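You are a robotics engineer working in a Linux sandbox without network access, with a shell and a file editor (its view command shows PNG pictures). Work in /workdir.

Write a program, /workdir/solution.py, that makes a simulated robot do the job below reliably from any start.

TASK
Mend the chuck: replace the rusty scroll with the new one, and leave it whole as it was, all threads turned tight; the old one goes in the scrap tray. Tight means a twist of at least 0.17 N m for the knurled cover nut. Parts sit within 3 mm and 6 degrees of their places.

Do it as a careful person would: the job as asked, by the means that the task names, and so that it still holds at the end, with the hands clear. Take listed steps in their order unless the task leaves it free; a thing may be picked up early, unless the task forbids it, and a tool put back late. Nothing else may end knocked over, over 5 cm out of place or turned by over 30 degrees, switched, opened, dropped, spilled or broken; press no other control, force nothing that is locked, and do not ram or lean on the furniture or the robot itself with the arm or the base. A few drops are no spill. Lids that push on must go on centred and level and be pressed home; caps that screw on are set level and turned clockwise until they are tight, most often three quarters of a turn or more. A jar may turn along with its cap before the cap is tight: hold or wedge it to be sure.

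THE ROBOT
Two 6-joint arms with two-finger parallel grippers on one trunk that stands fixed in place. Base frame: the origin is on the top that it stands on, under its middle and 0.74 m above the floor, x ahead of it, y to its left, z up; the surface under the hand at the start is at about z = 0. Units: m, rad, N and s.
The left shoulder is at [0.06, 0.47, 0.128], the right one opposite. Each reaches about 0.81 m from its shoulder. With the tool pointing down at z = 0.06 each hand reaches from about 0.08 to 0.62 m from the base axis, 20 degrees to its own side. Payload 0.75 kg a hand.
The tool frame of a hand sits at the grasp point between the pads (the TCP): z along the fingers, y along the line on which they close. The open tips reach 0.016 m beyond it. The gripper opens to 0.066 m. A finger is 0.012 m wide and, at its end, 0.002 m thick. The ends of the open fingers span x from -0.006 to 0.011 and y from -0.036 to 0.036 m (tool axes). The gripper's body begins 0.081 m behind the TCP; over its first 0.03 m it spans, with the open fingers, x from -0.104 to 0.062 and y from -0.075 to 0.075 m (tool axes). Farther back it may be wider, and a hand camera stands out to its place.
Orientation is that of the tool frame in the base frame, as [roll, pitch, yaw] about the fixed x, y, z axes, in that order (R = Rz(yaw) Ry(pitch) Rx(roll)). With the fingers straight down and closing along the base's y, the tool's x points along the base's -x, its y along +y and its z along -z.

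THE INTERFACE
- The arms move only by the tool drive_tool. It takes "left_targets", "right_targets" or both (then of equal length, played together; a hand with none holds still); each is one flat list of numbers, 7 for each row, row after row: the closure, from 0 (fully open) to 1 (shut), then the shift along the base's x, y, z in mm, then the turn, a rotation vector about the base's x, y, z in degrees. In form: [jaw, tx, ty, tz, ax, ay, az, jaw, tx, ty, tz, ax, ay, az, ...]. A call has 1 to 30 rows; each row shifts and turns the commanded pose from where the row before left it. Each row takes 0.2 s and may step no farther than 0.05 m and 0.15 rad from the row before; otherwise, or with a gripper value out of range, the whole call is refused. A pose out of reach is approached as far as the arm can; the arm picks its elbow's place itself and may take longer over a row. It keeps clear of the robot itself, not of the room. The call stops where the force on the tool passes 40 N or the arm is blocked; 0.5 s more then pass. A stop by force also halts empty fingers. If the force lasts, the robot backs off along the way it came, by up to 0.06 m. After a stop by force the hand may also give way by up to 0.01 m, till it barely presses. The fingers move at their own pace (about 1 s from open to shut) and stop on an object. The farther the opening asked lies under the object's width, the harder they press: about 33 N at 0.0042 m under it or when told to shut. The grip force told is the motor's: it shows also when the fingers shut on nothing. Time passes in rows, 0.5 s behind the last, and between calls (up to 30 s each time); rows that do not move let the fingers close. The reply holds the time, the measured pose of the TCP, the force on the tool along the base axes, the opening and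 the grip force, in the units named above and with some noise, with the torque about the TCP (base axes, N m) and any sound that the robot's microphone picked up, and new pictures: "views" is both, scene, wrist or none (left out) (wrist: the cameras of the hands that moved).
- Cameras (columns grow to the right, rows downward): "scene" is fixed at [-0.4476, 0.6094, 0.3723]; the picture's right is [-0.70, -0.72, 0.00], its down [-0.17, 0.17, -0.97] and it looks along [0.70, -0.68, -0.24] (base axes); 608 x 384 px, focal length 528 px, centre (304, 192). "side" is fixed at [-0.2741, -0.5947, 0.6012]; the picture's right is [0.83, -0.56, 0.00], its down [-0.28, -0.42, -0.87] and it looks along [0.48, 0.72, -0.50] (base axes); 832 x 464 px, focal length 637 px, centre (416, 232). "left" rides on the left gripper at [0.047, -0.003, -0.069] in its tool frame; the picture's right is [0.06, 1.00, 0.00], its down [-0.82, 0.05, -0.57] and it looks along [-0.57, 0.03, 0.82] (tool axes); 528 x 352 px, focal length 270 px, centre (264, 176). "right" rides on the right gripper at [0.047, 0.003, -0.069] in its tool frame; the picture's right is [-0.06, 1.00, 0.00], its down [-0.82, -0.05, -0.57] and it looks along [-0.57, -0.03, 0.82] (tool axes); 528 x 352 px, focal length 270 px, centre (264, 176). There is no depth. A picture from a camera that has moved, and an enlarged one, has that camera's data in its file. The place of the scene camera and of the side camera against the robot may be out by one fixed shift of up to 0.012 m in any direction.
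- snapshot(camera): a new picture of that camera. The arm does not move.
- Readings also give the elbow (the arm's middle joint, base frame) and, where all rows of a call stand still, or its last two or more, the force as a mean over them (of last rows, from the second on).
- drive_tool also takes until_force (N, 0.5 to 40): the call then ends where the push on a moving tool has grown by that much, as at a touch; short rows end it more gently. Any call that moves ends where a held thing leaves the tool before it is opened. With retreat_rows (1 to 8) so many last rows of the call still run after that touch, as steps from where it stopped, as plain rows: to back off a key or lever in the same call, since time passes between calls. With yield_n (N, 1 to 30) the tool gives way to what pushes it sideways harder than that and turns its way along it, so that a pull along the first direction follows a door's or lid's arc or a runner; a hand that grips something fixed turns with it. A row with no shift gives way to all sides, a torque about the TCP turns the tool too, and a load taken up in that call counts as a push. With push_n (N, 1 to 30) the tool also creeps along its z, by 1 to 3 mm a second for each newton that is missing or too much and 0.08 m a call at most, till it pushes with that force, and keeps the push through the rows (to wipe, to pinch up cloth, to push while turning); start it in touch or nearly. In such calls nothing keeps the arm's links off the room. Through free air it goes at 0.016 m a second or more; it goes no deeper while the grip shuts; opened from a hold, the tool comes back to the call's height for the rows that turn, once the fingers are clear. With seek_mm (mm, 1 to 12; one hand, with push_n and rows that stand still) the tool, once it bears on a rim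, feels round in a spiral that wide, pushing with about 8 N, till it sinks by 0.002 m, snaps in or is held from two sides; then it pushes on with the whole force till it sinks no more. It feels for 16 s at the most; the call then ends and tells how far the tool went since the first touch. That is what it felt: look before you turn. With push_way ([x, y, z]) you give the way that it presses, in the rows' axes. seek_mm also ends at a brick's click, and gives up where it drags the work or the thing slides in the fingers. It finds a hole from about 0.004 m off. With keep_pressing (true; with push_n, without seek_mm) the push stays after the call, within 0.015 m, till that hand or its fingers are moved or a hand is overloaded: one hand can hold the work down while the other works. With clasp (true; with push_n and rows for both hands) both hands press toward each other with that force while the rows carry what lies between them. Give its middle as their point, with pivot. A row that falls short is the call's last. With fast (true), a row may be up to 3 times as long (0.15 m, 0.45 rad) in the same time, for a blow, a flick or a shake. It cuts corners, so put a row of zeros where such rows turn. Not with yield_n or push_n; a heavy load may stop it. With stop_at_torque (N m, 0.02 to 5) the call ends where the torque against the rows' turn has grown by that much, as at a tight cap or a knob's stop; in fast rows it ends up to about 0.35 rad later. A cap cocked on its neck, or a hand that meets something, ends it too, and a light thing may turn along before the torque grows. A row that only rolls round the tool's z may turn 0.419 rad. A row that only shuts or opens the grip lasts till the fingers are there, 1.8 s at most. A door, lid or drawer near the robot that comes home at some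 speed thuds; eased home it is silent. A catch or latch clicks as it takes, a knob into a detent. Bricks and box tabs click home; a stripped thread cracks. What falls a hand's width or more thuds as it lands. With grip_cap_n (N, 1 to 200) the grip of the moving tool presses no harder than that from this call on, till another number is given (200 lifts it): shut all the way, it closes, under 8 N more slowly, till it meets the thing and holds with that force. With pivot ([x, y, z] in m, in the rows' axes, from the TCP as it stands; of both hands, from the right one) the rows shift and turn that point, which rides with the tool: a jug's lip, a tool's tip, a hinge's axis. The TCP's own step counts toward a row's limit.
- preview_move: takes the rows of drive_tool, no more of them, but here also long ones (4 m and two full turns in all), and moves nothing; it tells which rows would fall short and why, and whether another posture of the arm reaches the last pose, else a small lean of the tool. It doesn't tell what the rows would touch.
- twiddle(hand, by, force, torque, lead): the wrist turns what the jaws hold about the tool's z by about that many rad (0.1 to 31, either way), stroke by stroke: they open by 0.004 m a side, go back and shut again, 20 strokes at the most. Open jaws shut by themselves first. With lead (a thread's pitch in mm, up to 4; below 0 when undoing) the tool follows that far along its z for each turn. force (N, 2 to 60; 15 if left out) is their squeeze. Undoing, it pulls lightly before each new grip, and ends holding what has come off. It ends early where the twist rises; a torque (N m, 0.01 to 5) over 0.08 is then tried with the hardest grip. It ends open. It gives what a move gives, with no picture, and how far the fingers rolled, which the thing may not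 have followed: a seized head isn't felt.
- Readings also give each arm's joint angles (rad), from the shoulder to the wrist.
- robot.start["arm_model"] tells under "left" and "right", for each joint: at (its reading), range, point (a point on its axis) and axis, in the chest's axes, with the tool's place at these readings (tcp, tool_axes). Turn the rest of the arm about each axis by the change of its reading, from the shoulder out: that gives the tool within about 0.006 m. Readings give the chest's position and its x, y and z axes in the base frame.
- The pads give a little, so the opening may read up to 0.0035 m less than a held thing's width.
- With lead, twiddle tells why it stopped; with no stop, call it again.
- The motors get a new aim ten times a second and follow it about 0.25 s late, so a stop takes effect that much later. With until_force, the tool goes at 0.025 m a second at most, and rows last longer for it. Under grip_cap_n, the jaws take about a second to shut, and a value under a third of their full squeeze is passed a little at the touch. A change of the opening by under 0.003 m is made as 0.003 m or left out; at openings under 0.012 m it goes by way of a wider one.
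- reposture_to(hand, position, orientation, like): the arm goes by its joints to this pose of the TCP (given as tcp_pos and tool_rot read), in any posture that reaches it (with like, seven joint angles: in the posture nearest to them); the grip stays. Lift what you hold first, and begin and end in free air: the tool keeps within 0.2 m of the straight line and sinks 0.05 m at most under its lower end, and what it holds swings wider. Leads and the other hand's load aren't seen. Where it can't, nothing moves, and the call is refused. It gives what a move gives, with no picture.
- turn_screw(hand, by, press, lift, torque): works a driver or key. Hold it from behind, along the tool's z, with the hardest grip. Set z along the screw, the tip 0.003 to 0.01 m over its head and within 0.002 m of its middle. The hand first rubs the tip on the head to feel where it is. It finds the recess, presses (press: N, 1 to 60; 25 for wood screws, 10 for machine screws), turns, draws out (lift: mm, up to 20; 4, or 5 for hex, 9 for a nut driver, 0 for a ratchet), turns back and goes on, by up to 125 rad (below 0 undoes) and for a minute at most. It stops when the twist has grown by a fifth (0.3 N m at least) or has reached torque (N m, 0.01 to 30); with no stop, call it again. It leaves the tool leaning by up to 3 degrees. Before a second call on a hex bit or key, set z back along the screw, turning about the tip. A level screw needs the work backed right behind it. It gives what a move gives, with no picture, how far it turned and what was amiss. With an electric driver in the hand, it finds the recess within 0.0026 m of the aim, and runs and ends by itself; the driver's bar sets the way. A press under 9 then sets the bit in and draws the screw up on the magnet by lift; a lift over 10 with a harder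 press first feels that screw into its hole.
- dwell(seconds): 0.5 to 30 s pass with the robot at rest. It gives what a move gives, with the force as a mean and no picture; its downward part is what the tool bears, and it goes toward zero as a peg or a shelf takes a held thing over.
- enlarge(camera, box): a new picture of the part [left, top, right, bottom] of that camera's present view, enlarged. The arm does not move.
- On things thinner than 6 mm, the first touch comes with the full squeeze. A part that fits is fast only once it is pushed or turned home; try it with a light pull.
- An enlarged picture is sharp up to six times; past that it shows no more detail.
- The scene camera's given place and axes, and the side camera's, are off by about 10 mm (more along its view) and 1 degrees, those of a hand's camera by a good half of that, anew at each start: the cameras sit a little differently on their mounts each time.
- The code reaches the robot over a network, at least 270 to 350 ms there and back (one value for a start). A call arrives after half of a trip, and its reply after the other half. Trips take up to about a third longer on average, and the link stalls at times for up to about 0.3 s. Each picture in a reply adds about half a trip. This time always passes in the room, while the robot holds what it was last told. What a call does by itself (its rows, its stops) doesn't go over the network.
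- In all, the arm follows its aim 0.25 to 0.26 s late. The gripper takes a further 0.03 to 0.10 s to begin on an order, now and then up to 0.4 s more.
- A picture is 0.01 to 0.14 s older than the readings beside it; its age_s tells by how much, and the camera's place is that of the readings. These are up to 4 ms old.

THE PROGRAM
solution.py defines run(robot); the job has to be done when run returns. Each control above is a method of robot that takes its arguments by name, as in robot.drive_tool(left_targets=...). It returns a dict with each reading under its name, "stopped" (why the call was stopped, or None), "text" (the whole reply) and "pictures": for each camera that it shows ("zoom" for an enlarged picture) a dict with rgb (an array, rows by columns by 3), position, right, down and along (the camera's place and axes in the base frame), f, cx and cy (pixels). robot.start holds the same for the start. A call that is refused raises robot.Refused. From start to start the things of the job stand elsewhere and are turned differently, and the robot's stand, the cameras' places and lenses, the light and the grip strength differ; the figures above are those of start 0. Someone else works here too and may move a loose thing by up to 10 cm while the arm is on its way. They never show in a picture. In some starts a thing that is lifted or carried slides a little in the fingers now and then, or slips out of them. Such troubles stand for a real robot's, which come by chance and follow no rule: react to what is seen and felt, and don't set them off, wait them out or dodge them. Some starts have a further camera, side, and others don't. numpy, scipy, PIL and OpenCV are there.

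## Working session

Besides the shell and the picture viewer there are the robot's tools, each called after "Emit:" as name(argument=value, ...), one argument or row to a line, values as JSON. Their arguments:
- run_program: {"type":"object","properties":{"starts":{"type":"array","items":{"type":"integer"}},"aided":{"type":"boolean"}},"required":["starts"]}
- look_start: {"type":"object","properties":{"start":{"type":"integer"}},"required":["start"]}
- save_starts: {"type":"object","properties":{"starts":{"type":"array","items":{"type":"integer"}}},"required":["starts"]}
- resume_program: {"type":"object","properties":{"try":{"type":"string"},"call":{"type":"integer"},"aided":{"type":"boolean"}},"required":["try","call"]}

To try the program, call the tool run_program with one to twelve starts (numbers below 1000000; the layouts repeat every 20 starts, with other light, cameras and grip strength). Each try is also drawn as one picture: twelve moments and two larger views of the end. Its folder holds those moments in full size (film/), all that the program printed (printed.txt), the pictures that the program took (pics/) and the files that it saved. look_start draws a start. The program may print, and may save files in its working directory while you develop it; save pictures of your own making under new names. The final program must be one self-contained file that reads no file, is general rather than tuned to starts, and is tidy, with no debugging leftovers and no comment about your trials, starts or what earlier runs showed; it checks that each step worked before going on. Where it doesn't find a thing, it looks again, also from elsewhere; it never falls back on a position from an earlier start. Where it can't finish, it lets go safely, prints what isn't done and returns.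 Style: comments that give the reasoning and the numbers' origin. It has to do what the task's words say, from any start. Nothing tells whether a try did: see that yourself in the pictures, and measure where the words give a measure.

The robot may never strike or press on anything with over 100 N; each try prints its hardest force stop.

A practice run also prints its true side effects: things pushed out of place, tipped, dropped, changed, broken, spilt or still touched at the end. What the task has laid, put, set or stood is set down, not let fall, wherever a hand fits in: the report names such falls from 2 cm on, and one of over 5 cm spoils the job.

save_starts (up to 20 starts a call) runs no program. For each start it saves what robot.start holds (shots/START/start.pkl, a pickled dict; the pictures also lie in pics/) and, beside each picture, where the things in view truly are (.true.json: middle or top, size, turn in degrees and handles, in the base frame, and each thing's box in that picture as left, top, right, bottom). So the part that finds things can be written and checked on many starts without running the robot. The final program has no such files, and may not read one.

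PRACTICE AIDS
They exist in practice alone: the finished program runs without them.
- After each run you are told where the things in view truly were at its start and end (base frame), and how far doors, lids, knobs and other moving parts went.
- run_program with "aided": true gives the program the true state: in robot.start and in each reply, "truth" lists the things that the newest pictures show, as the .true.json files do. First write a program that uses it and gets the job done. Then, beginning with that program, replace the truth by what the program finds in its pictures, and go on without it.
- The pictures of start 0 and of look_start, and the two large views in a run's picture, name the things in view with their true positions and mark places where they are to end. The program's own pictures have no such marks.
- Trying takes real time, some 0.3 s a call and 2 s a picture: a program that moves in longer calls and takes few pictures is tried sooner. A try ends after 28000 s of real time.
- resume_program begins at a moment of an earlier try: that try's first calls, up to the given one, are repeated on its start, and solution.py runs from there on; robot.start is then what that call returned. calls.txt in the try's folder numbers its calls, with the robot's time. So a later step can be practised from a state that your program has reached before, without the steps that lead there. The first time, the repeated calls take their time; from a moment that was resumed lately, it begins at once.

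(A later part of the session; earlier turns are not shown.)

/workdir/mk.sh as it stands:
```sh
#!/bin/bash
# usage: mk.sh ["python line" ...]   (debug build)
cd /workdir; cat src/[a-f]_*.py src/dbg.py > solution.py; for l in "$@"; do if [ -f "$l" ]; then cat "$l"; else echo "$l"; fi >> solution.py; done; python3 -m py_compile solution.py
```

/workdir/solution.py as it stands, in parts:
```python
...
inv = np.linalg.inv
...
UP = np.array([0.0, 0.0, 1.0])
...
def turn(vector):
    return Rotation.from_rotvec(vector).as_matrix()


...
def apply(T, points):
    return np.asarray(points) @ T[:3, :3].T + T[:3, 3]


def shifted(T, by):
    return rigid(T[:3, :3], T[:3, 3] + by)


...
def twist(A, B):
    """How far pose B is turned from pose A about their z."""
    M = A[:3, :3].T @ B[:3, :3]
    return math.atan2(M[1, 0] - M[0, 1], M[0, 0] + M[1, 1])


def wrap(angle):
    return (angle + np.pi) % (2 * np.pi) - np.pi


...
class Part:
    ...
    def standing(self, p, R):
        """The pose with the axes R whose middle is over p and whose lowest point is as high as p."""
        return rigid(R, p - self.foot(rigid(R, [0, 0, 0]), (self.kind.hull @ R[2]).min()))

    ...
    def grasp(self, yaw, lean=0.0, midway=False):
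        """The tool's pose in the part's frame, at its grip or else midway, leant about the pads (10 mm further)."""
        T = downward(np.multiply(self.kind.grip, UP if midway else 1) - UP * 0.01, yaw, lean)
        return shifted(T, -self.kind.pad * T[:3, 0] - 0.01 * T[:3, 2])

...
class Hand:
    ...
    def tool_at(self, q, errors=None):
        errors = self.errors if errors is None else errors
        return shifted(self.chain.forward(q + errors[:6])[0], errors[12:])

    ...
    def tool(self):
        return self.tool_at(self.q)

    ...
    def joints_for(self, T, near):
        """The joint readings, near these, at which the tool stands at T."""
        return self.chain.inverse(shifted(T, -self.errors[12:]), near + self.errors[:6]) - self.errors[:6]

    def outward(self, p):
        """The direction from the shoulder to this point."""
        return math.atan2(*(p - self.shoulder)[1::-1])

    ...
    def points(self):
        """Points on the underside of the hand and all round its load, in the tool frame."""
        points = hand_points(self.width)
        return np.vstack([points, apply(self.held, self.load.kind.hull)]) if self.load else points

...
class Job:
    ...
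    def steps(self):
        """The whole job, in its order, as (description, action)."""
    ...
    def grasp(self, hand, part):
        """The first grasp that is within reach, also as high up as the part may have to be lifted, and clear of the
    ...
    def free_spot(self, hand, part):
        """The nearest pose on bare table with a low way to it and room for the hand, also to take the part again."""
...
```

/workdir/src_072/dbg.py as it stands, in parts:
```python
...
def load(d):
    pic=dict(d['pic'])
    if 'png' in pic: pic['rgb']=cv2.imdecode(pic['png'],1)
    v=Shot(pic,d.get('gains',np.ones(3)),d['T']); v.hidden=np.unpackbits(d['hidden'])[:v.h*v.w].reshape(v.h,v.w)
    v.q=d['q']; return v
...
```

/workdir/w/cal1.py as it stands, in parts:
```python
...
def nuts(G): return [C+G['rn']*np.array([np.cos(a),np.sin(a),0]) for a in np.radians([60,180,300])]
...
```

View /workdir/w/v1215.png

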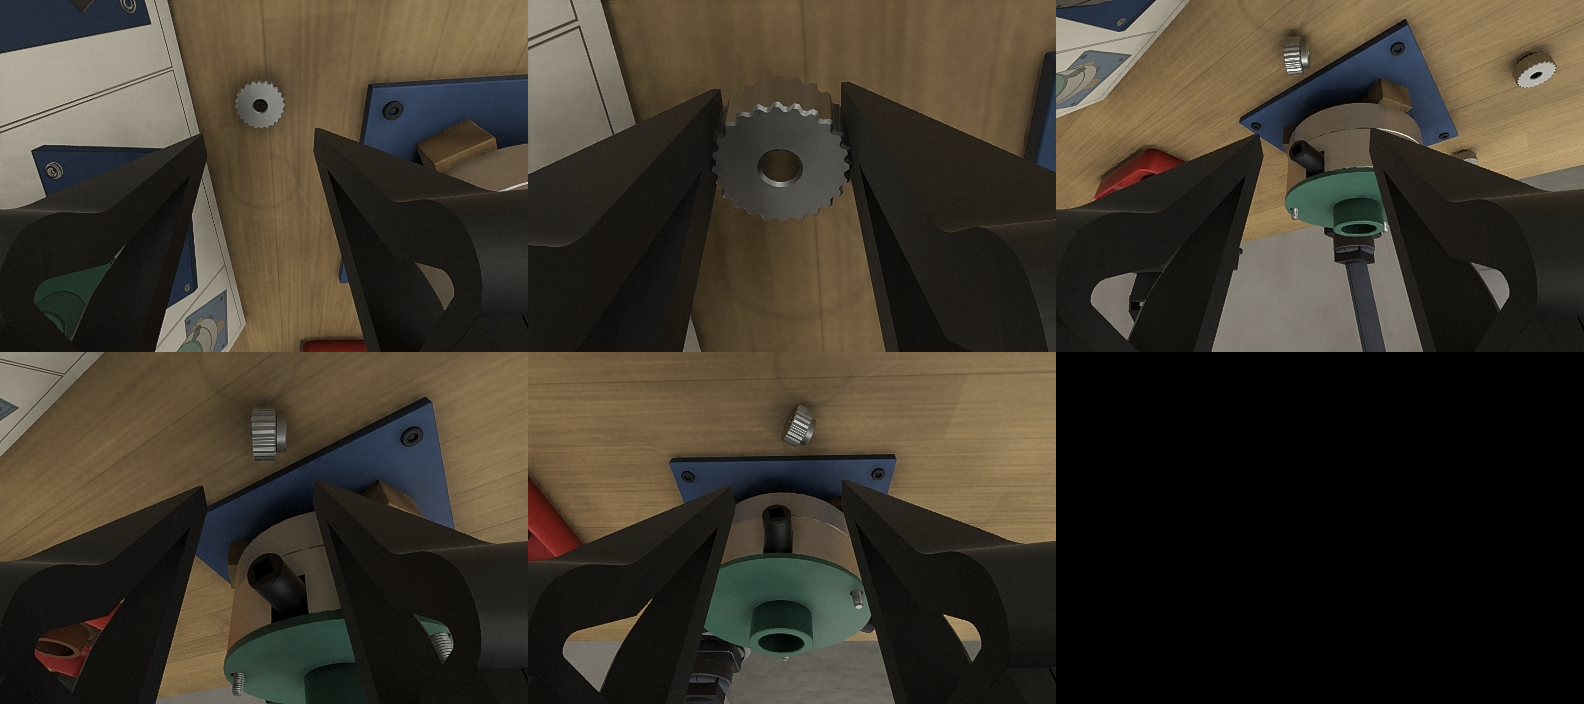

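```bash
cd /workdir && sed -n 1480,1820p solution.py
```

```text
        return self.lift(hand)

    def lift(self, hand):
        """Draw the part straight up, in steps that feel for a jam, till it is free; False if it is stuck."""
        part, T = hand.load, hand.tool
        height = 0.022 + part.kind.clear * part.at_seat
        for z in [*np.arange(0.004, height - 0.003, 0.007), height]:
            if hand.move(shifted(T, UP * z)) or hand.force[2] < STUCK:
                hand.touch(T, 0.004)
                return False
        self.measure_held(hand)
        return True

    # Putting down

    @staticmethod
    def let_go(hand, part):
        hand.set_jaws(max(part.opening(hand.tool), min(OPEN, hand.width + 0.008)))
        hand.rise(0.035)

    def release(self, hand):
        """Let go of a part that has been put down: first just a little, so that it settles between the fingers."""
        part = hand.load
        hand.relax()
        part.pose = hand.tool @ hand.held
        hand.set_jaws(hand.width + 0.005)
        hand.drive([STILL] * 4)
        self.let_go(hand, part)

    def set_down(self, hand, rest):
        """Lower the part to this pose till it or the fingertips bear, and let go. False if they met something
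        on the way; what the arm and the fit may err by together is allowed for with 6 mm."""
        def too_high():
            return apply(hand.tool, hand.points)[:, 2].min() > apply(rest, hand.load.kind.hull)[:, 2].min() + 0.006
        self.travel(hand, shifted(rest @ inv(hand.held), UP * 0.025))
        self.measure_held(hand)
        T = rest @ inv(hand.held)
        hand.descend(shifted(T, UP * 0.008))
        hand.touch(T, 0.009)
        if too_high():      # the part may only have slid down in the fingers
            self.measure_held(hand)
        if too_high():
            hand.rise(0.03)
            return False
        self.release(hand)
        return True

    @staticmethod
    def resting(hand, p, yaw):
        """The pose in which to put the load down at p: as it should lie, or as near to that as the hand can lean."""
        lean = np.clip(-hand.skew - hand.load.kind.pitch, -MOST_LEAN, MOST_LEAN)
        return hand.load.standing(p, (downward(p, yaw, lean) @ hand.held)[:3, :3])

    def free_spot(self, hand, part):
        """The nearest pose on bare table with a low way to it and room for the hand, also to take the part again."""
        k, table, now = part.kind, self.table, hand.tool
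        heights = self.heights(part)
        bare = ndimage.binary_closing(table.bare, iterations=2) & (heights < 0.02)
        bare &= ~table.disc(self.chuck[:3, 3], 0.11)
        for other in self.parts:
            if other is not part and other.pose is not None:
                bare &= ~table.disc(other.pose[:3, 3], other.kind.radius)
        room = ndimage.distance_transform_edt(bare) * table.CELL
        arm = table.cells - hand.shoulder
        reach, inward = norm(arm, axis=2), -np.sign(hand.shoulder[1]) * arm[..., 1]
        heights = ndimage.maximum_filter(heights, 7)
        points = hand_points(k.opening)
        points = points[points[:, 2] < -0.02]       # the tips have their room from the margin

        def rests(p):
            for roll in sorted(np.arange(-2.5, 2.6, 0.5), key=lambda roll: abs(roll - hand.q[5])):
                yield self.resting(hand, p, hand.outward(p) - roll)

        def fits(rest):
            put = rest @ inv(hand.held)
            take = rest @ part.grasp(0) if k is PINION else downward(rest[:3, 3] + k.grip, heading(put) + np.pi)
            return all(table.intrusion(heights, T, points).max() < -0.005 and hand.reaches(T) for T in (put, take))

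        # First ask for an open finger's room all round and an easy posture; on a crowded table, for less.
        wishes = ((0.028, 0.21, 0.03, TALL), (0.024, NEAREST, -0.03, TALL), (0.016, 0.17, -0.03, 0.25))
        for margin, nearest, rear, highest in wishes:
            good = (room > k.radius + margin) & (reach > nearest) & (reach < 0.45)
            good &= (table.cells[..., 0] > rear) & (arm[..., 0] > -inward)
            spots = table.cells[::2, ::2][good[::2, ::2]]
            for p in spots[np.argsort(norm(spots - now[:3, 3], axis=1))]:
                rest = next(filter(fits, rests(p)), None) if good[table.index(p)] else None
                if rest is None:
                    continue
                way = self.way(hand, shifted(rest @ inv(hand.held), UP * 0.025))
                if all(T[2, 3] < highest for T in way if norm(T[:2, 3] - now[:2, 3]) > 0.1):
                    return rest
                good &= ~table.disc(p, 0.025)
        raise GiveUp(f'there is no room to put the {part.name} down')

    def park(self, hand, part):
        rest = self.free_spot(hand, part)
        if not self.set_down(hand, rest):
            self.bumps.append((rest[:3, 3], part.kind.radius, 0.032))       # as high as the loose things are
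            return False
        part.pose = part.lying(part.pose[:3, 3] * [1, 1, 0], heading(part.pose))
        return True

    def scrap(self):
        self.withdraw(self.right)
        self.find_tray()
        place = self.tray
        self.carry(self.left, self.old, self.put_in_tray)
        try:
            if self.old.has_fallen:
                self.return_tray(self.left, place)
        except GiveUp as reason:        # the chuck is still worth mending
            print(f'Not done: make sure that the scrap tray is at its place, as {reason}.')
        self.withdraw(self.left)

    def put_in_tray(self, hand, part):
        """Set the part down on the tray's floor. If it meets a wall, or no red shows all round it afterwards
        (in shadow that looks like rust), the tray has been moved: look for it again."""
        floor = self.tray[:3, 3] + UP * 0.004
        if self.set_down(hand, self.resting(hand, floor, hand.outward(floor))):
            shot, p = hand.look(), part.pose[:3, 3]
            (red, seen), (dull_red, _) = (self.table.flatten(shot, colour, 0.01) for colour in ('red', 'rust'))
            around = seen & self.table.disc(p, 0.064) & ~self.table.disc(p, 0.054)
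            if (red | dull_red)[around].sum() > 0.8 * around.sum():
                return True
        elif not self.park(hand, part):
            return False
        self.find_tray()
        return False

    def return_tray(self, hand, place):
        """Drag the tray back till it is well within the 5 cm and 30 degrees that the task allows. It is pinched
        by the top 12 mm of a wall, at first of the one that faces its place, so that it trails the hand."""
        for attempt in range(5):
            self.find_tray()
            p, angle = self.tray[:3, 3], wrap(4 * twist(self.tray, place)) / 4
            shift = place[:3, 3] - p
            if norm(shift) < 0.03 and abs(angle) < 0.3:
                return
            walls = sorted(heading(self.tray) + np.arange(4) * np.pi / 2, key=lambda a: -level(a) @ shift)
            wall = walls[attempt // 2]
            yaw = min(wall + np.pi / 2, wall - np.pi / 2, key=lambda a: abs(wrap(a - hand.outward(p))))
            T = downward(p + 0.073 * level(wall) + UP * 0.036, yaw)
            goal = downward(p + shift + 0.073 * level(wall + angle) + UP * 0.038, yaw + angle)
            if hand.reaches(T) and hand.reaches(goal):
                hand.set_jaws(0.026)
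                self.travel(hand, shifted(T, UP * 0.03))
                if hand.descend(T):
                    hand.set_jaws(0)
                    hand.move(goal, step=0.005, rest=2)
                    hand.relax()
                hand.set_jaws(0.02)
                hand.rise(0.035)
                hand.set_jaws(OPEN)
        raise GiveUp('it could not be dragged back')

    # Building in

    @staticmethod
    def home(hand):
        """The tool's pose that puts the load on its seat. A round part is turned to suit the wrist."""
        part = hand.load
        seat = part.seat
        if part.kind in (SCROLL, NUT):
            yaw = hand.outward(seat[:3, 3]) + (STROKE / 2 if part.kind is NUT else 0)
            seat = upright(seat[:3, 3], yaw - heading(hand.tool) - np.pi + heading(hand.tool @ hand.held))
        elif part.kind is COVER:
            ways = (spun(seat, a) for a in SLOT_ANGLES)
            seat = next((T for T in ways if hand.reaches(T @ inv(hand.held))), seat)
        return shifted(seat, UP * part.kind.landing) @ inv(hand.held)

    def enter(self, hand, part):
        """Put the held part into its seat (a nut: on its thread) and keep hold; False if it stays high."""
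        k = part.kind
        self.travel(hand, shifted(self.home(hand), UP * (k.clear + 0.02)))
        self.measure_held(hand)
        T = self.home(hand)
        inward = part.seat[:3, 0] * (k is PINION)
        above = shifted(T, UP * (k.clear + 0.004) + 0.002 * inward)
        if hand.descend(above):
            hand.settle(above, 0.0005)
            if k is PINION:
                # The head is wider than the slot. It goes down 2 mm clear of the wall and is then drawn out
                # against that, which fixes its place along the shaft. Should it catch on the rim, it tips in the
                # fingers with too little force to be felt, so it is measured anew.
                hand.touch(shifted(T, UP * 0.004 + 0.002 * inward))
                if hand.tool[2, 3] < T[2, 3] + 0.008:
                    hand.settle(shifted(T, UP * 0.002 - 0.0025 * inward), tries=2)
                    hand.touch(depth=0.012)
                self.measure_held(hand)
            else:
                hand.touch(T, 0.006)
                if hand.tool[2, 3] > T[2, 3] + (0.0007 if k is NUT else 0.002):
                    # It bears on an edge, or has slid in the fingers: feel round for the way in and measure anew.
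                    hand.drive([STILL] * 10, push_n=6 if k is NUT else 10, seek_mm=3 if k is NUT else 4)
                    hand.touch(depth=hand.tool[2, 3] - T[2, 3] + 0.006)
                    self.measure_held(hand)
            T = self.home(hand)
            # Little of a pinion shows between the fingers, so its fit may be 4 mm out. Caught on the rim it stays
            # twice as high, and from less it sinks into its slot by itself. If it has tipped so far that its head
            # is out of the picture, the hand sinks deeper than a seated pinion would let it.
            miss = gap(T, hand.tool)
            aside, low, high = (0.006, -0.0045, 0.006) if k is PINION else (0.004, -np.inf, 0.0022)
            if norm(miss[:2]) < aside and low < miss[2] < high and norm(miss[3:]) < 0.15:
                return True
        hand.move(shifted(T, UP * (k.clear + 0.012)), step=0.005)
        return False

    def insert(self, hand, part):
        if not self.enter(hand, part):
            return False
        self.release(hand)
        return self.seated(hand, part)

    # The nuts. The wrist turns them stroke by stroke. Between the strokes the fingers go up over the nut, as there is
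    # no room to swing them past the cover's hub, and they come down on the stud's axis again.

    def regrip(self, nut, height, roll):
        """Let go of the nut, which stands so high over its seat, turn the wrist to this angle and grip it again."""
        hand = self.right

        def pose(above):
            return downward(nut.seat[:3, 3] + UP * (height + NUT.grip[2] + above), heading(hand.tool) + np.pi)
        for _ in range(3):
            hand.set_jaws(NUT.opening)
            hand.move(pose(0.003), pose(0.026))
            hand.roll(roll - hand.q[5])
            if hand.descend(pose(0)):
                hand.set_jaws(0)
                if hand.holds(nut):
                    return True
        return False

    def stroke(self, nut, turned, angle, **options):
        """Grip the nut, which stands so many rad off its seat, and turn it; gives the new count and if it stopped."""
        hand = self.right
        if not self.regrip(nut, np.clip(turned * PITCH, 0, THREAD), -math.copysign(STROKE / 2, angle)):
            return turned, False
        before = hand.q[5]
        stopped = hand.roll(angle, **options)
        return turned - (hand.q[5] - before), stopped

    @staticmethod
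    def holds_down(hand):
        """Pull lightly: a nut that is on its thread holds the hand down, a loose one comes along."""
        T = hand.tool
        for z in (0.004, 0.007, 0.01):
            hand.move(shifted(T, UP * z))
            if hand.force[2] < PULL:
                break
        return hand.tool[2, 3] < T[2, 3] + 0.003

    def unscrew(self, nut):
        """Turn the nut till it is off its thread, and keep hold of it. A tight one is first broken loose slowly.
        From its seat the turns are counted; a nut that was found on its stud is tried after each stroke."""
        hand = self.right
        turned = np.clip(nut.pose[2, 3] - nut.seat[2, 3] - 0.003, 0, THREAD - 0.002) / PITCH
        tight = turned == 0
        for _ in range(16):
            if tight:
                turned, tight = self.stroke(nut, 0, -0.5, step=0.1)[0], False
            else:
                turned, tight = self.stroke(nut, turned, -STROKE, stop_at_torque=0.15)
            if not hand.holds(nut):
                return
            z = hand.tool[2, 3]
            counted_off = turned * PITCH > THREAD + 0.0001 and not tight
            if counted_off if nut.built_in else not self.holds_down(hand):
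                nut.pose = shifted(nut.seat, UP * (THREAD + hand.tool[2, 3] - z))
                return
        raise GiveUp(f'the {nut.name} does not come off')

    def screw_on(self, hand, nut):
        """Start the nut with one stroke, make sure that it has taken the thread, run it down and tighten it."""
        if not self.enter(hand, nut):
            return False
        before = hand.q[5]
        hand.roll(STROKE / 2 - before, stop_at_torque=0.12)
        if not self.holds_down(hand):
            return False
        hand.load, nut.pose = None, nut.seat.copy()
        drag = self.run_down(nut, THREAD / PITCH - (hand.q[5] - before))
        tight = drag is not None and self.tighten(nut, drag)
        self.let_go(hand, nut)
        return tight and self.seated(hand, nut)

    def run_down(self, nut, turned):
        """Turn the nut till it bears, slowly in the last stroke. Gives the torque that the wrist's own friction
        reads on a free nut, or None if the nut did not stop within half a turn of its seat."""
        hand, drags = self.right, []
        for _ in range(11):
            step = 0.38 if turned > STROKE + 1 else 0.13
            turned, stopped = self.stroke(nut, turned, STROKE, step=step, stop_at_torque=0.12)
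            if not hand.holds(nut):
                break
            if not stopped:
                drags.append(hand.torque[2])
            elif turned < np.pi and drags:
                return np.median(drags)
        return None

    def tighten(self, nut, drag):
        """Turn on in small steps till the pads slide on the knurl, which is at 0.2 to 0.35 N m. The second highest
        reading counts, against noise, and up to three new grips aim at half as much again as is asked."""
        hand, twists, reached = self.right, [], 0
        for _ in range(4):
            if reached > 1.5 * TIGHT or not self.regrip(nut, 0, 0):
                break
            for _ in range(9):
                hand.roll(0.05)
                twists.append(hand.torque[2] - drag)
            reached = sorted(twists)[-2]
        return reached > TIGHT

    def leave(self):
        """Put down whatever is still held, on a free spot or else straight down, and take both hands away."""
        for hand in (self.right, self.left):
            with contextlib.suppress(GiveUp, Slipped):
                if hand.load:
                    self.park(hand, hand.load)
            with contextlib.suppress(Slipped):
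                if hand.load:
                    hand.touch(depth=hand.tool[2, 3])
            if hand.closure == 1:
                hand.set_jaws(min(OPEN, hand.width + 0.016))
            self.withdraw(hand)


def run(robot):
    job = Job(robot)
    steps = job.steps()
    try:
        while steps:
            steps[0][1]()
            steps.pop(0)
        print('The chuck is whole again with the new scroll, and the rusty one is in the scrap tray.')
    except (GiveUp, robot.Refused) as reason:
        print(f'Stopped: {reason}. Not done:', '; '.join(description for description, _ in steps))
    with contextlib.suppress(robot.Refused):
        job.leave()
```

```bash
cd /workdir && nproc && ls -d runs/068* runs/069* runs/070* && stat -c '%y %n' runs/068*/solution.py runs/068*/film.png runs/069*/solution.py runs/069*/film.png && grep -n "slipped" runs/068*/log.txt | head; tail -n 3 runs/069*/solution.py; ./mk.sh
```

```text
2
runs/069_start1021
runs/070_start1032
Job.grasp=grasp
LIMIT=22
CASE=1021ls: cannot access 'runs/068*': No such file or directory
```

Emit:
run_program(
  starts=[1215],
  aided=true,
)

```text
start 1215: the program ran to its end; ended at 1919 s after 1168 calls; force stops 0; side effects: none; picture: runs/073_start1215/film.png
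truly, at the start (base frame, m): new scroll middle [0.244, -0.27, 0.016], turned 144.0 degrees; green back cover middle [0.17, -0.1, 0.1], turned -90.0 degrees; bevel pinion middle [0.226, -0.1, 0.077], turned 89.0 degrees; bevel pinion middle [0.142, -0.051, 0.077], turned -150.0 degrees; bevel pinion middle [0.142, -0.149, 0.077], turned 151.0 degrees; knurled cover nut middle [0.198, -0.148, 0.1], turned -90.0 degrees; knurled cover nut middle [0.198, -0.052, 0.1], turned -90.0 degrees; knurled cover nut middle [0.114, -0.1, 0.1], turned -90.0 degrees; scrap top [0.2, 0.18, 0.004], turned -90.0 degrees; box of nitrile gloves middle [0.53, 0.38, 0.033], turned -85.0 degrees; leaflet middle [0.434, -0.15, 0.133], turned -89.0 degrees; lid middle [0.55, -0.66, 0.153], turned -90.0 degrees; penetrating oil can middle [0.55, -0.66, 0.081], turned -90.0 degrees; scrap tray middle [0.2, 0.18, 0.016], turned -90.0 degrees
truly, at the end (base frame, m): new scroll middle [0.17, -0.1, 0.071], turned -149.0 degrees; green back cover middle [0.17, -0.1, 0.1], turned -90.0 degrees; bevel pinion middle [0.227, -0.1, 0.077], turned 90.0 degrees; bevel pinion middle [0.142, -0.05, 0.077], turned -151.0 degrees; bevel pinion middle [0.142, -0.15, 0.077], turned 150.0 degrees; knurled cover nut middle [0.198, -0.148, 0.1], turned 109.0 degrees; knurled cover nut middle [0.198, -0.052, 0.1], turned 174.0 degrees; knurled cover nut middle [0.114, -0.1, 0.1], turned 141.0 degrees; rusty scroll middle [0.197, 0.183, 0.02], turned -78.0 degrees; scrap top [0.2, 0.18, 0.004], turned -90.0 degrees; box of nitrile gloves middle [0.53, 0.38, 0.033], turned -85.0 degrees; scrap tray middle [0.2, 0.18, 0.016], turned -90.0 degrees; leaflet middle [0.434, -0.15, 0.133], turned -89.0 degrees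; lid middle [0.55, -0.66, 0.153], turned -90.0 degrees
DONE 1528s real, 35 cpu
```

```bash
cd /workdir && cp solution_072.py solution.py && grep -n "== " runs/073_start1215/log.txt | tail -4; grep -n "def hand_points" -B14 -A22 solution.py; cat > w/o1215.py <<'E'
import json,glob
g={'__name__':'__main__'}
exec(open('/workdir/runs/073_start1215/solution.py').read(),globals())
import sys
class U(pickle.Unpickler):
    def persistent_load(s,k): return None if k=='robot' else {} if k=='none' else globals()[k[4:]]
    def find_class(s,m,n):
        if n in globals() and isinstance(globals()[n],type) and not m.startswith(('numpy','scipy')): return globals()[n]
        return super().find_class(m,n)
n,i,job=U(open('/workdir/runs/073_start1215/cp_15.pkl','rb')).load()
print=builtins.print
print(n,i,job.steps()[i][0]); h=job.right; nut=job.nuts[0]
for p in job.parts: print(p.name,P3(p.pose))
for ang in (-1.75,-1.85,-2.0):
  R=turn([0,0,ang])@turn([0,np.pi/2,0])
  nut.pose=nut.standing(np.array([0.275,-0.115,0]),R); h.load=None; h.width=0.042
  T=job.grasp(h,nut); print('grasp',P3(T),T[:3,2].round(2))
  q=np.array([wrap(h.outward(T[:3,3])-h.outward(h.tool[:3,3])+h.q[0]),0.2,1.3,0,1.5,0]); q[5]=twist(h.tool_at(q),T)
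  h.q=h.joints_for(shifted(T,UP*0.022),q); h.q[5]=wrap(h.q[5])
  h.held=inv(T)@nut.pose; h.held[1,3]=0; h.load=nut; h.width=0.015
  print(' held z',h.held[:3,2].round(2),'skew',round(h.skew,2),'q',h.q.round(2))
  rest=job.free_spot(h,nut); put=rest@inv(h.held); print(' rest',P3(rest),'put',P3(put),'z',put[:3,2].round(2),'x',put[:3,0].round(2))
  way=job.way(h,shifted(put,UP*0.025))
  for W in way[::2]+way[-1:]: print('   ',P3(W),W[:3,2].round(2),'lowest body',apply(W,h.points)[h.points[:,2]<-0.04][:,2].min().round(3),'maxx',apply(W,h.points)[:,0].max().round(3))
E
timeout 60 python3 w/o1215.py
```

```text
121: 1243 #764  == 14 fit the cover cp call 764
129: 1292 #797  == 15 screw on and tighten the first nut cp call 797
139: 1497 #922  == 16 screw on and tighten the second nut cp call 922
151: 1718 #1047  == 17 screw on and tighten the third nut cp call 1047
557-    return [(np.asarray(points) + [0, width / 2, 0]) * [1, side, 1] for side in (1, -1)]
558-
559-
560-def finger_outline(width):
561-    parts = []
562-    for side, corners in zip((1, -1), on_both_fingers(FINGER, width)):
563-        for i, n in ((0, 30), (1, 14), (3, 30)):
564-            a, b = corners[i], corners[i + 1]
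565-            a, b = a + (b - a) * 0.05, b + (a - b) * 0.05           # the corners are blurred
566-            parts.append(line(a, b, n, DARK) if side < 0 else line(b, a, n, DARK))
567-    outline = np.vstack(parts)
568-    return lambda eye: outline
569-
570-
571:def hand_points(width):
572-    """Points on the underside of the fingers, the camera and the gripper's body (as given), in the tool frame."""
573-    finger = [(0.004, 0.002, 0.016), (-0.006, 0.004, 0.002), (0.011, 0.008, 0.002), (-0.012, 0.008, -0.014),
574-              (0.015, 0.015, -0.014), (-0.025, 0.02, -0.045), (0.025, 0.036, -0.045)]
575-    camera = [(x, y, -0.055) for x in (0.04, 0.07) for y in (-0.02, 0, 0.02)]
576-    body = [(x, y, -0.081) for x in np.linspace(-0.104, 0.062, 8) for y in np.linspace(-0.075, 0.075, 7)]
577-    return np.vstack([*on_both_fingers(finger, width), camera, body])
578-
579-
580-class Chain:
581-    """The kinematics of one arm, from the robot's arm_model."""
582-
583-    JOINTS = [0, 1, 3, 4, 5, 6]     # of the seven angles that are read, the third never moves
584-
585-    def __init__(self, start, side):
586-        model = start['arm_model'][side]
587-        chest = UP * round(start['chest position'][2], 3)
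588-        axes = np.array(model['axis'])[self.JOINTS]
589-        self.axes = axes / norm(axes, axis=1)[:, None]
590-        self.points = np.array(model['point'])[self.JOINTS] + chest
591-        self.q0 = np.array(model['at'])[self.JOINTS]
592-        self.limits = np.array(model['range'])[self.JOINTS]
593-        self.T0 = rigid(Rotation.from_matrix(np.array(model['tool_axes']).T).as_matrix(), model['tcp'] + chest)
797 15 screw on and tighten the first nut
first nut [288.8 -173.7 -0.0 y39 t0.0]
second nut [32.1 -182.6 0.0 y-2 t0.0]
third nut [136.1 -247.0 -0.0 y-39 t0.0]
cover [157.0 -98.5 88.0 y2 t0.0]
first pinion [213.0 -96.6 77.0 y-178 t0.0]
second pinion [127.4 -51.0 77.0 y-58 t0.0]
third pinion [130.7 -148.0 77.0 y62 t0.0]
rusty scroll [176.4 182.4 4.2 y14 t0.7]
new scroll [157.0 -98.5 55.5 y2 t0.0]
grasp [275.1 -115.9 24.1 y-85 t162.0] [-0.03  0.31 -0.95]
 held z [ 0.92  0.26 -0.3 ] skew 1.26 q [ 0.88  0.21  1.97  0.34  0.75 -0.97]
 rest [193.0 -270.8 4.9 y123 t38.5] put [194.7 -273.5 21.5 y123 t143.9] z [-0.32  0.5  -0.81] x [-0.44  0.68  0.59]
    [275.1 -115.9 50.3 y-85 t162.0] [-0.03  0.31 -0.95] lowest body 0.081 maxx 0.357
    [269.7 -126.2 51.5 y-96 t160.9] [-0.05  0.32 -0.94] lowest body 0.08 maxx 0.359
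    [264.3 -136.7 62.3 y-107 t159.8] [-0.07  0.34 -0.94] lowest body 0.089 maxx 0.371
    [259.0 -147.2 74.1 y-118 t158.8] [-0.09  0.35 -0.93] lowest body 0.099 maxx 0.38
    [253.7 -157.8 79.1 y-129 t157.6] [-0.11  0.37 -0.92] lowest body 0.102 maxx 0.385
    [243.0 -178.8 79.1 y-149 t155.3] [-0.15  0.39 -0.91] lowest body 0.1 maxx 0.381
    [232.3 -199.9 69.5 y-167 t152.9] [-0.18  0.42 -0.89] lowest body 0.092 maxx 0.36
    [221.6 -220.9 46.5 y175 t150.4] [-0.22  0.44 -0.87] lowest body 0.057 maxx 0.353
    [210.8 -242.0 46.5 y156 t147.8] [-0.26  0.46 -0.85] lowest body 0.047 maxx 0.356
    [200.1 -263.0 46.5 y135 t145.2] [-0.3   0.49 -0.82] lowest body 0.047 maxx 0.342
    [194.7 -273.5 46.5 y123 t143.9] [-0.32  0.5  -0.81] lowest body 0.051 maxx 0.329
grasp [275.0 -117.8 23.8 y-91 t152.9] [ 0.01  0.46 -0.89]
 held z [ 0.86  0.26 -0.44] skew 1.1 q [ 0.84  0.16  2.1   0.58  0.57 -1.13]
 rest [192.2 -269.6 4.0 y123 t30.5] put [194.7 -273.5 21.4 y123 t143.9] z [-0.32  0.5  -0.81] x [-0.44  0.68  0.59]
    [275.0 -117.8 52.0 y-91 t152.9] [ 0.01  0.46 -0.89] lowest body 0.069 maxx 0.351
    [264.9 -137.1 52.0 y-114 t152.2] [-0.03  0.46 -0.88] lowest body 0.067 maxx 0.375
    [259.9 -146.8 62.0 y-124 t151.9] [-0.05  0.47 -0.88] lowest body 0.079 maxx 0.382
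    [254.9 -156.6 74.9 y-134 t151.5] [-0.07  0.47 -0.88] lowest body 0.091 maxx 0.386
    [249.9 -166.3 80.6 y-143 t151.0] [-0.1   0.47 -0.87] lowest body 0.096 maxx 0.385
    [239.9 -185.8 80.6 y-159 t150.0] [-0.14  0.48 -0.87] lowest body 0.097 maxx 0.373
    [229.9 -205.3 68.2 y-174 t148.9] [-0.18  0.49 -0.86] lowest body 0.085 maxx 0.348
    [219.9 -224.8 46.4 y171 t147.6] [-0.22  0.49 -0.84] lowest body 0.049 maxx 0.356
    [209.8 -244.3 46.4 y154 t146.2] [-0.26  0.49 -0.83] lowest body 0.043 maxx 0.355
    [199.8 -263.8 46.4 y134 t144.7] [-0.3   0.49 -0.82] lowest body 0.046 maxx 0.341
    [194.7 -273.5 46.4 y123 t143.9] [-0.32  0.5  -0.81] lowest body 0.051 maxx 0.329
grasp [275.1 -115.9 24.1 y-85 t162.0] [-0.03  0.31 -0.95]
 held z [ 0.82  0.5  -0.27] skew 1.26 q [ 0.88  0.21  1.97  0.34  0.75 -0.99]
 rest [190.7 -255.7 5.7 y125 t45.4] put [192.9 -258.9 21.3 y125 t143.9] z [-0.34  0.48 -0.81] x [-0.46  0.66  0.59]
    [275.1 -115.9 50.3 y-85 t162.0] [-0.03  0.31 -0.95] lowest body 0.081 maxx 0.358
    [269.6 -125.2 118.7 y-96 t160.9] [-0.05  0.32 -0.94] lowest body 0.147 maxx 0.358
    [258.6 -144.3 79.1 y-117 t158.8] [-0.09  0.35 -0.93] lowest body 0.104 maxx 0.379
    [247.7 -163.4 79.1 y-138 t156.6] [-0.13  0.37 -0.92] lowest body 0.101 maxx 0.385
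    [236.8 -182.5 79.1 y-156 t154.2] [-0.17  0.4  -0.9 ] lowest body 0.101 maxx 0.373
    [225.8 -201.6 59.1 y-174 t151.7] [-0.22  0.42 -0.88] lowest body 0.078 maxx 0.345
    [214.8 -220.7 46.3 y168 t149.2] [-0.26  0.44 -0.86] lowest body 0.051 maxx 0.355
    [203.9 -239.8 46.3 y148 t146.6] [-0.3   0.46 -0.83] lowest body 0.045 maxx 0.35
    [192.9 -258.9 46.3 y125 t143.9] [-0.34  0.48 -0.81] lowest body 0.051 maxx 0.33
    [192.9 -258.9 46.3 y125 t143.9] [-0.34  0.48 -0.81] lowest body 0.051 maxx 0.33
```

```bash
cd /workdir && cmp solution.py runs/072_start1201/solution.py && echo identical-to-tested; grep -nE "open\(|pickle|truth|aided|trial|debug|TODO|imwrite|start [0-9]" solution.py; grep -n "print(" solution.py; sed -n 1,32p solution.py
```

```text
identical-to-tested
1373:                print(f'The {part.name} slipped out of the fingers; looking for it.')
1591:            print(f'Not done: make sure that the scrap tray is at its place, as {reason}.')
1814:        print('The chuck is whole again with the new scroll, and the rusty one is in the scrap tray.')
1816:        print(f'Stopped: {reason}. Not done:', '; '.join(description for description, _ in steps))
"""Mend the chuck: replace its rusty scroll by the new one.

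The chuck lies on its face. Three knurled nuts hold the back cover, the cover holds three pinions in their slots,
and the pinions lie over the scroll. The right hand takes these off in that order and parks them on bare table,
the left hand sets the rusty scroll in the scrap tray, and the right hand builds the chuck up round the new scroll.

The fits have about a millimetre of play, while the fingertips lie millimetres and degrees from where they are
read. So each arm is first calibrated by its own camera against the chuck, and each part is measured before it is
gripped, again in the fingers, and once more in its seat. All places come from the pictures of the hand cameras.

Units are m, rad, N and N m. A pose is a 4 x 4 matrix, in the base frame unless it says otherwise.
"""
import contextlib
import dataclasses
import functools
import itertools
import math

import cv2
import numpy as np
from scipy import ndimage
from scipy.optimize import least_squares
from scipy.spatial.transform import Rotation


class Slipped(Exception):
    """The part is no longer in the fingers."""


class GiveUp(Exception):
    """The job cannot go on."""
```

View /workdir/runs/072_start1201/film.png

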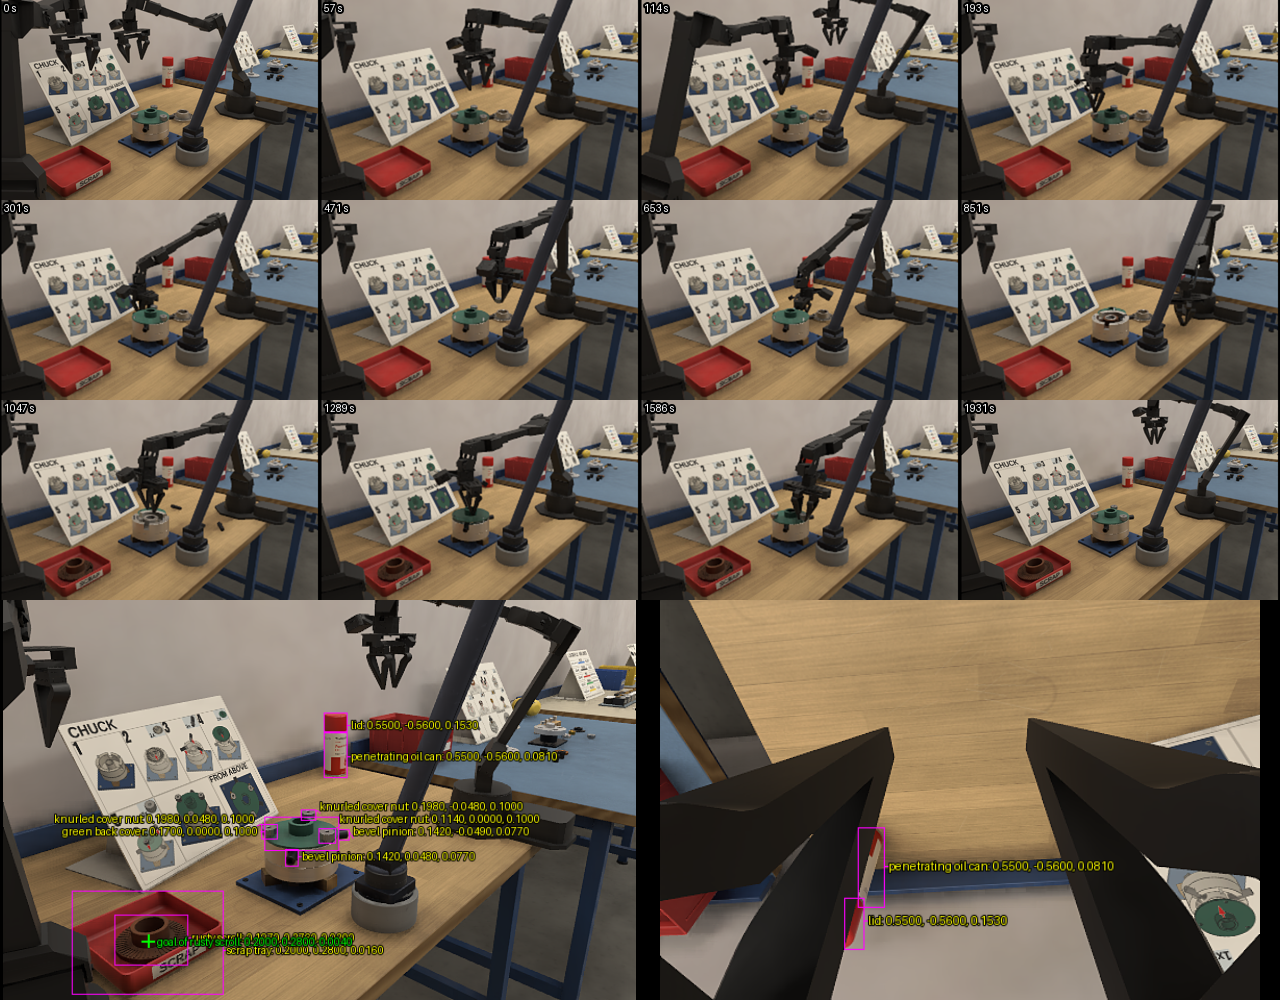

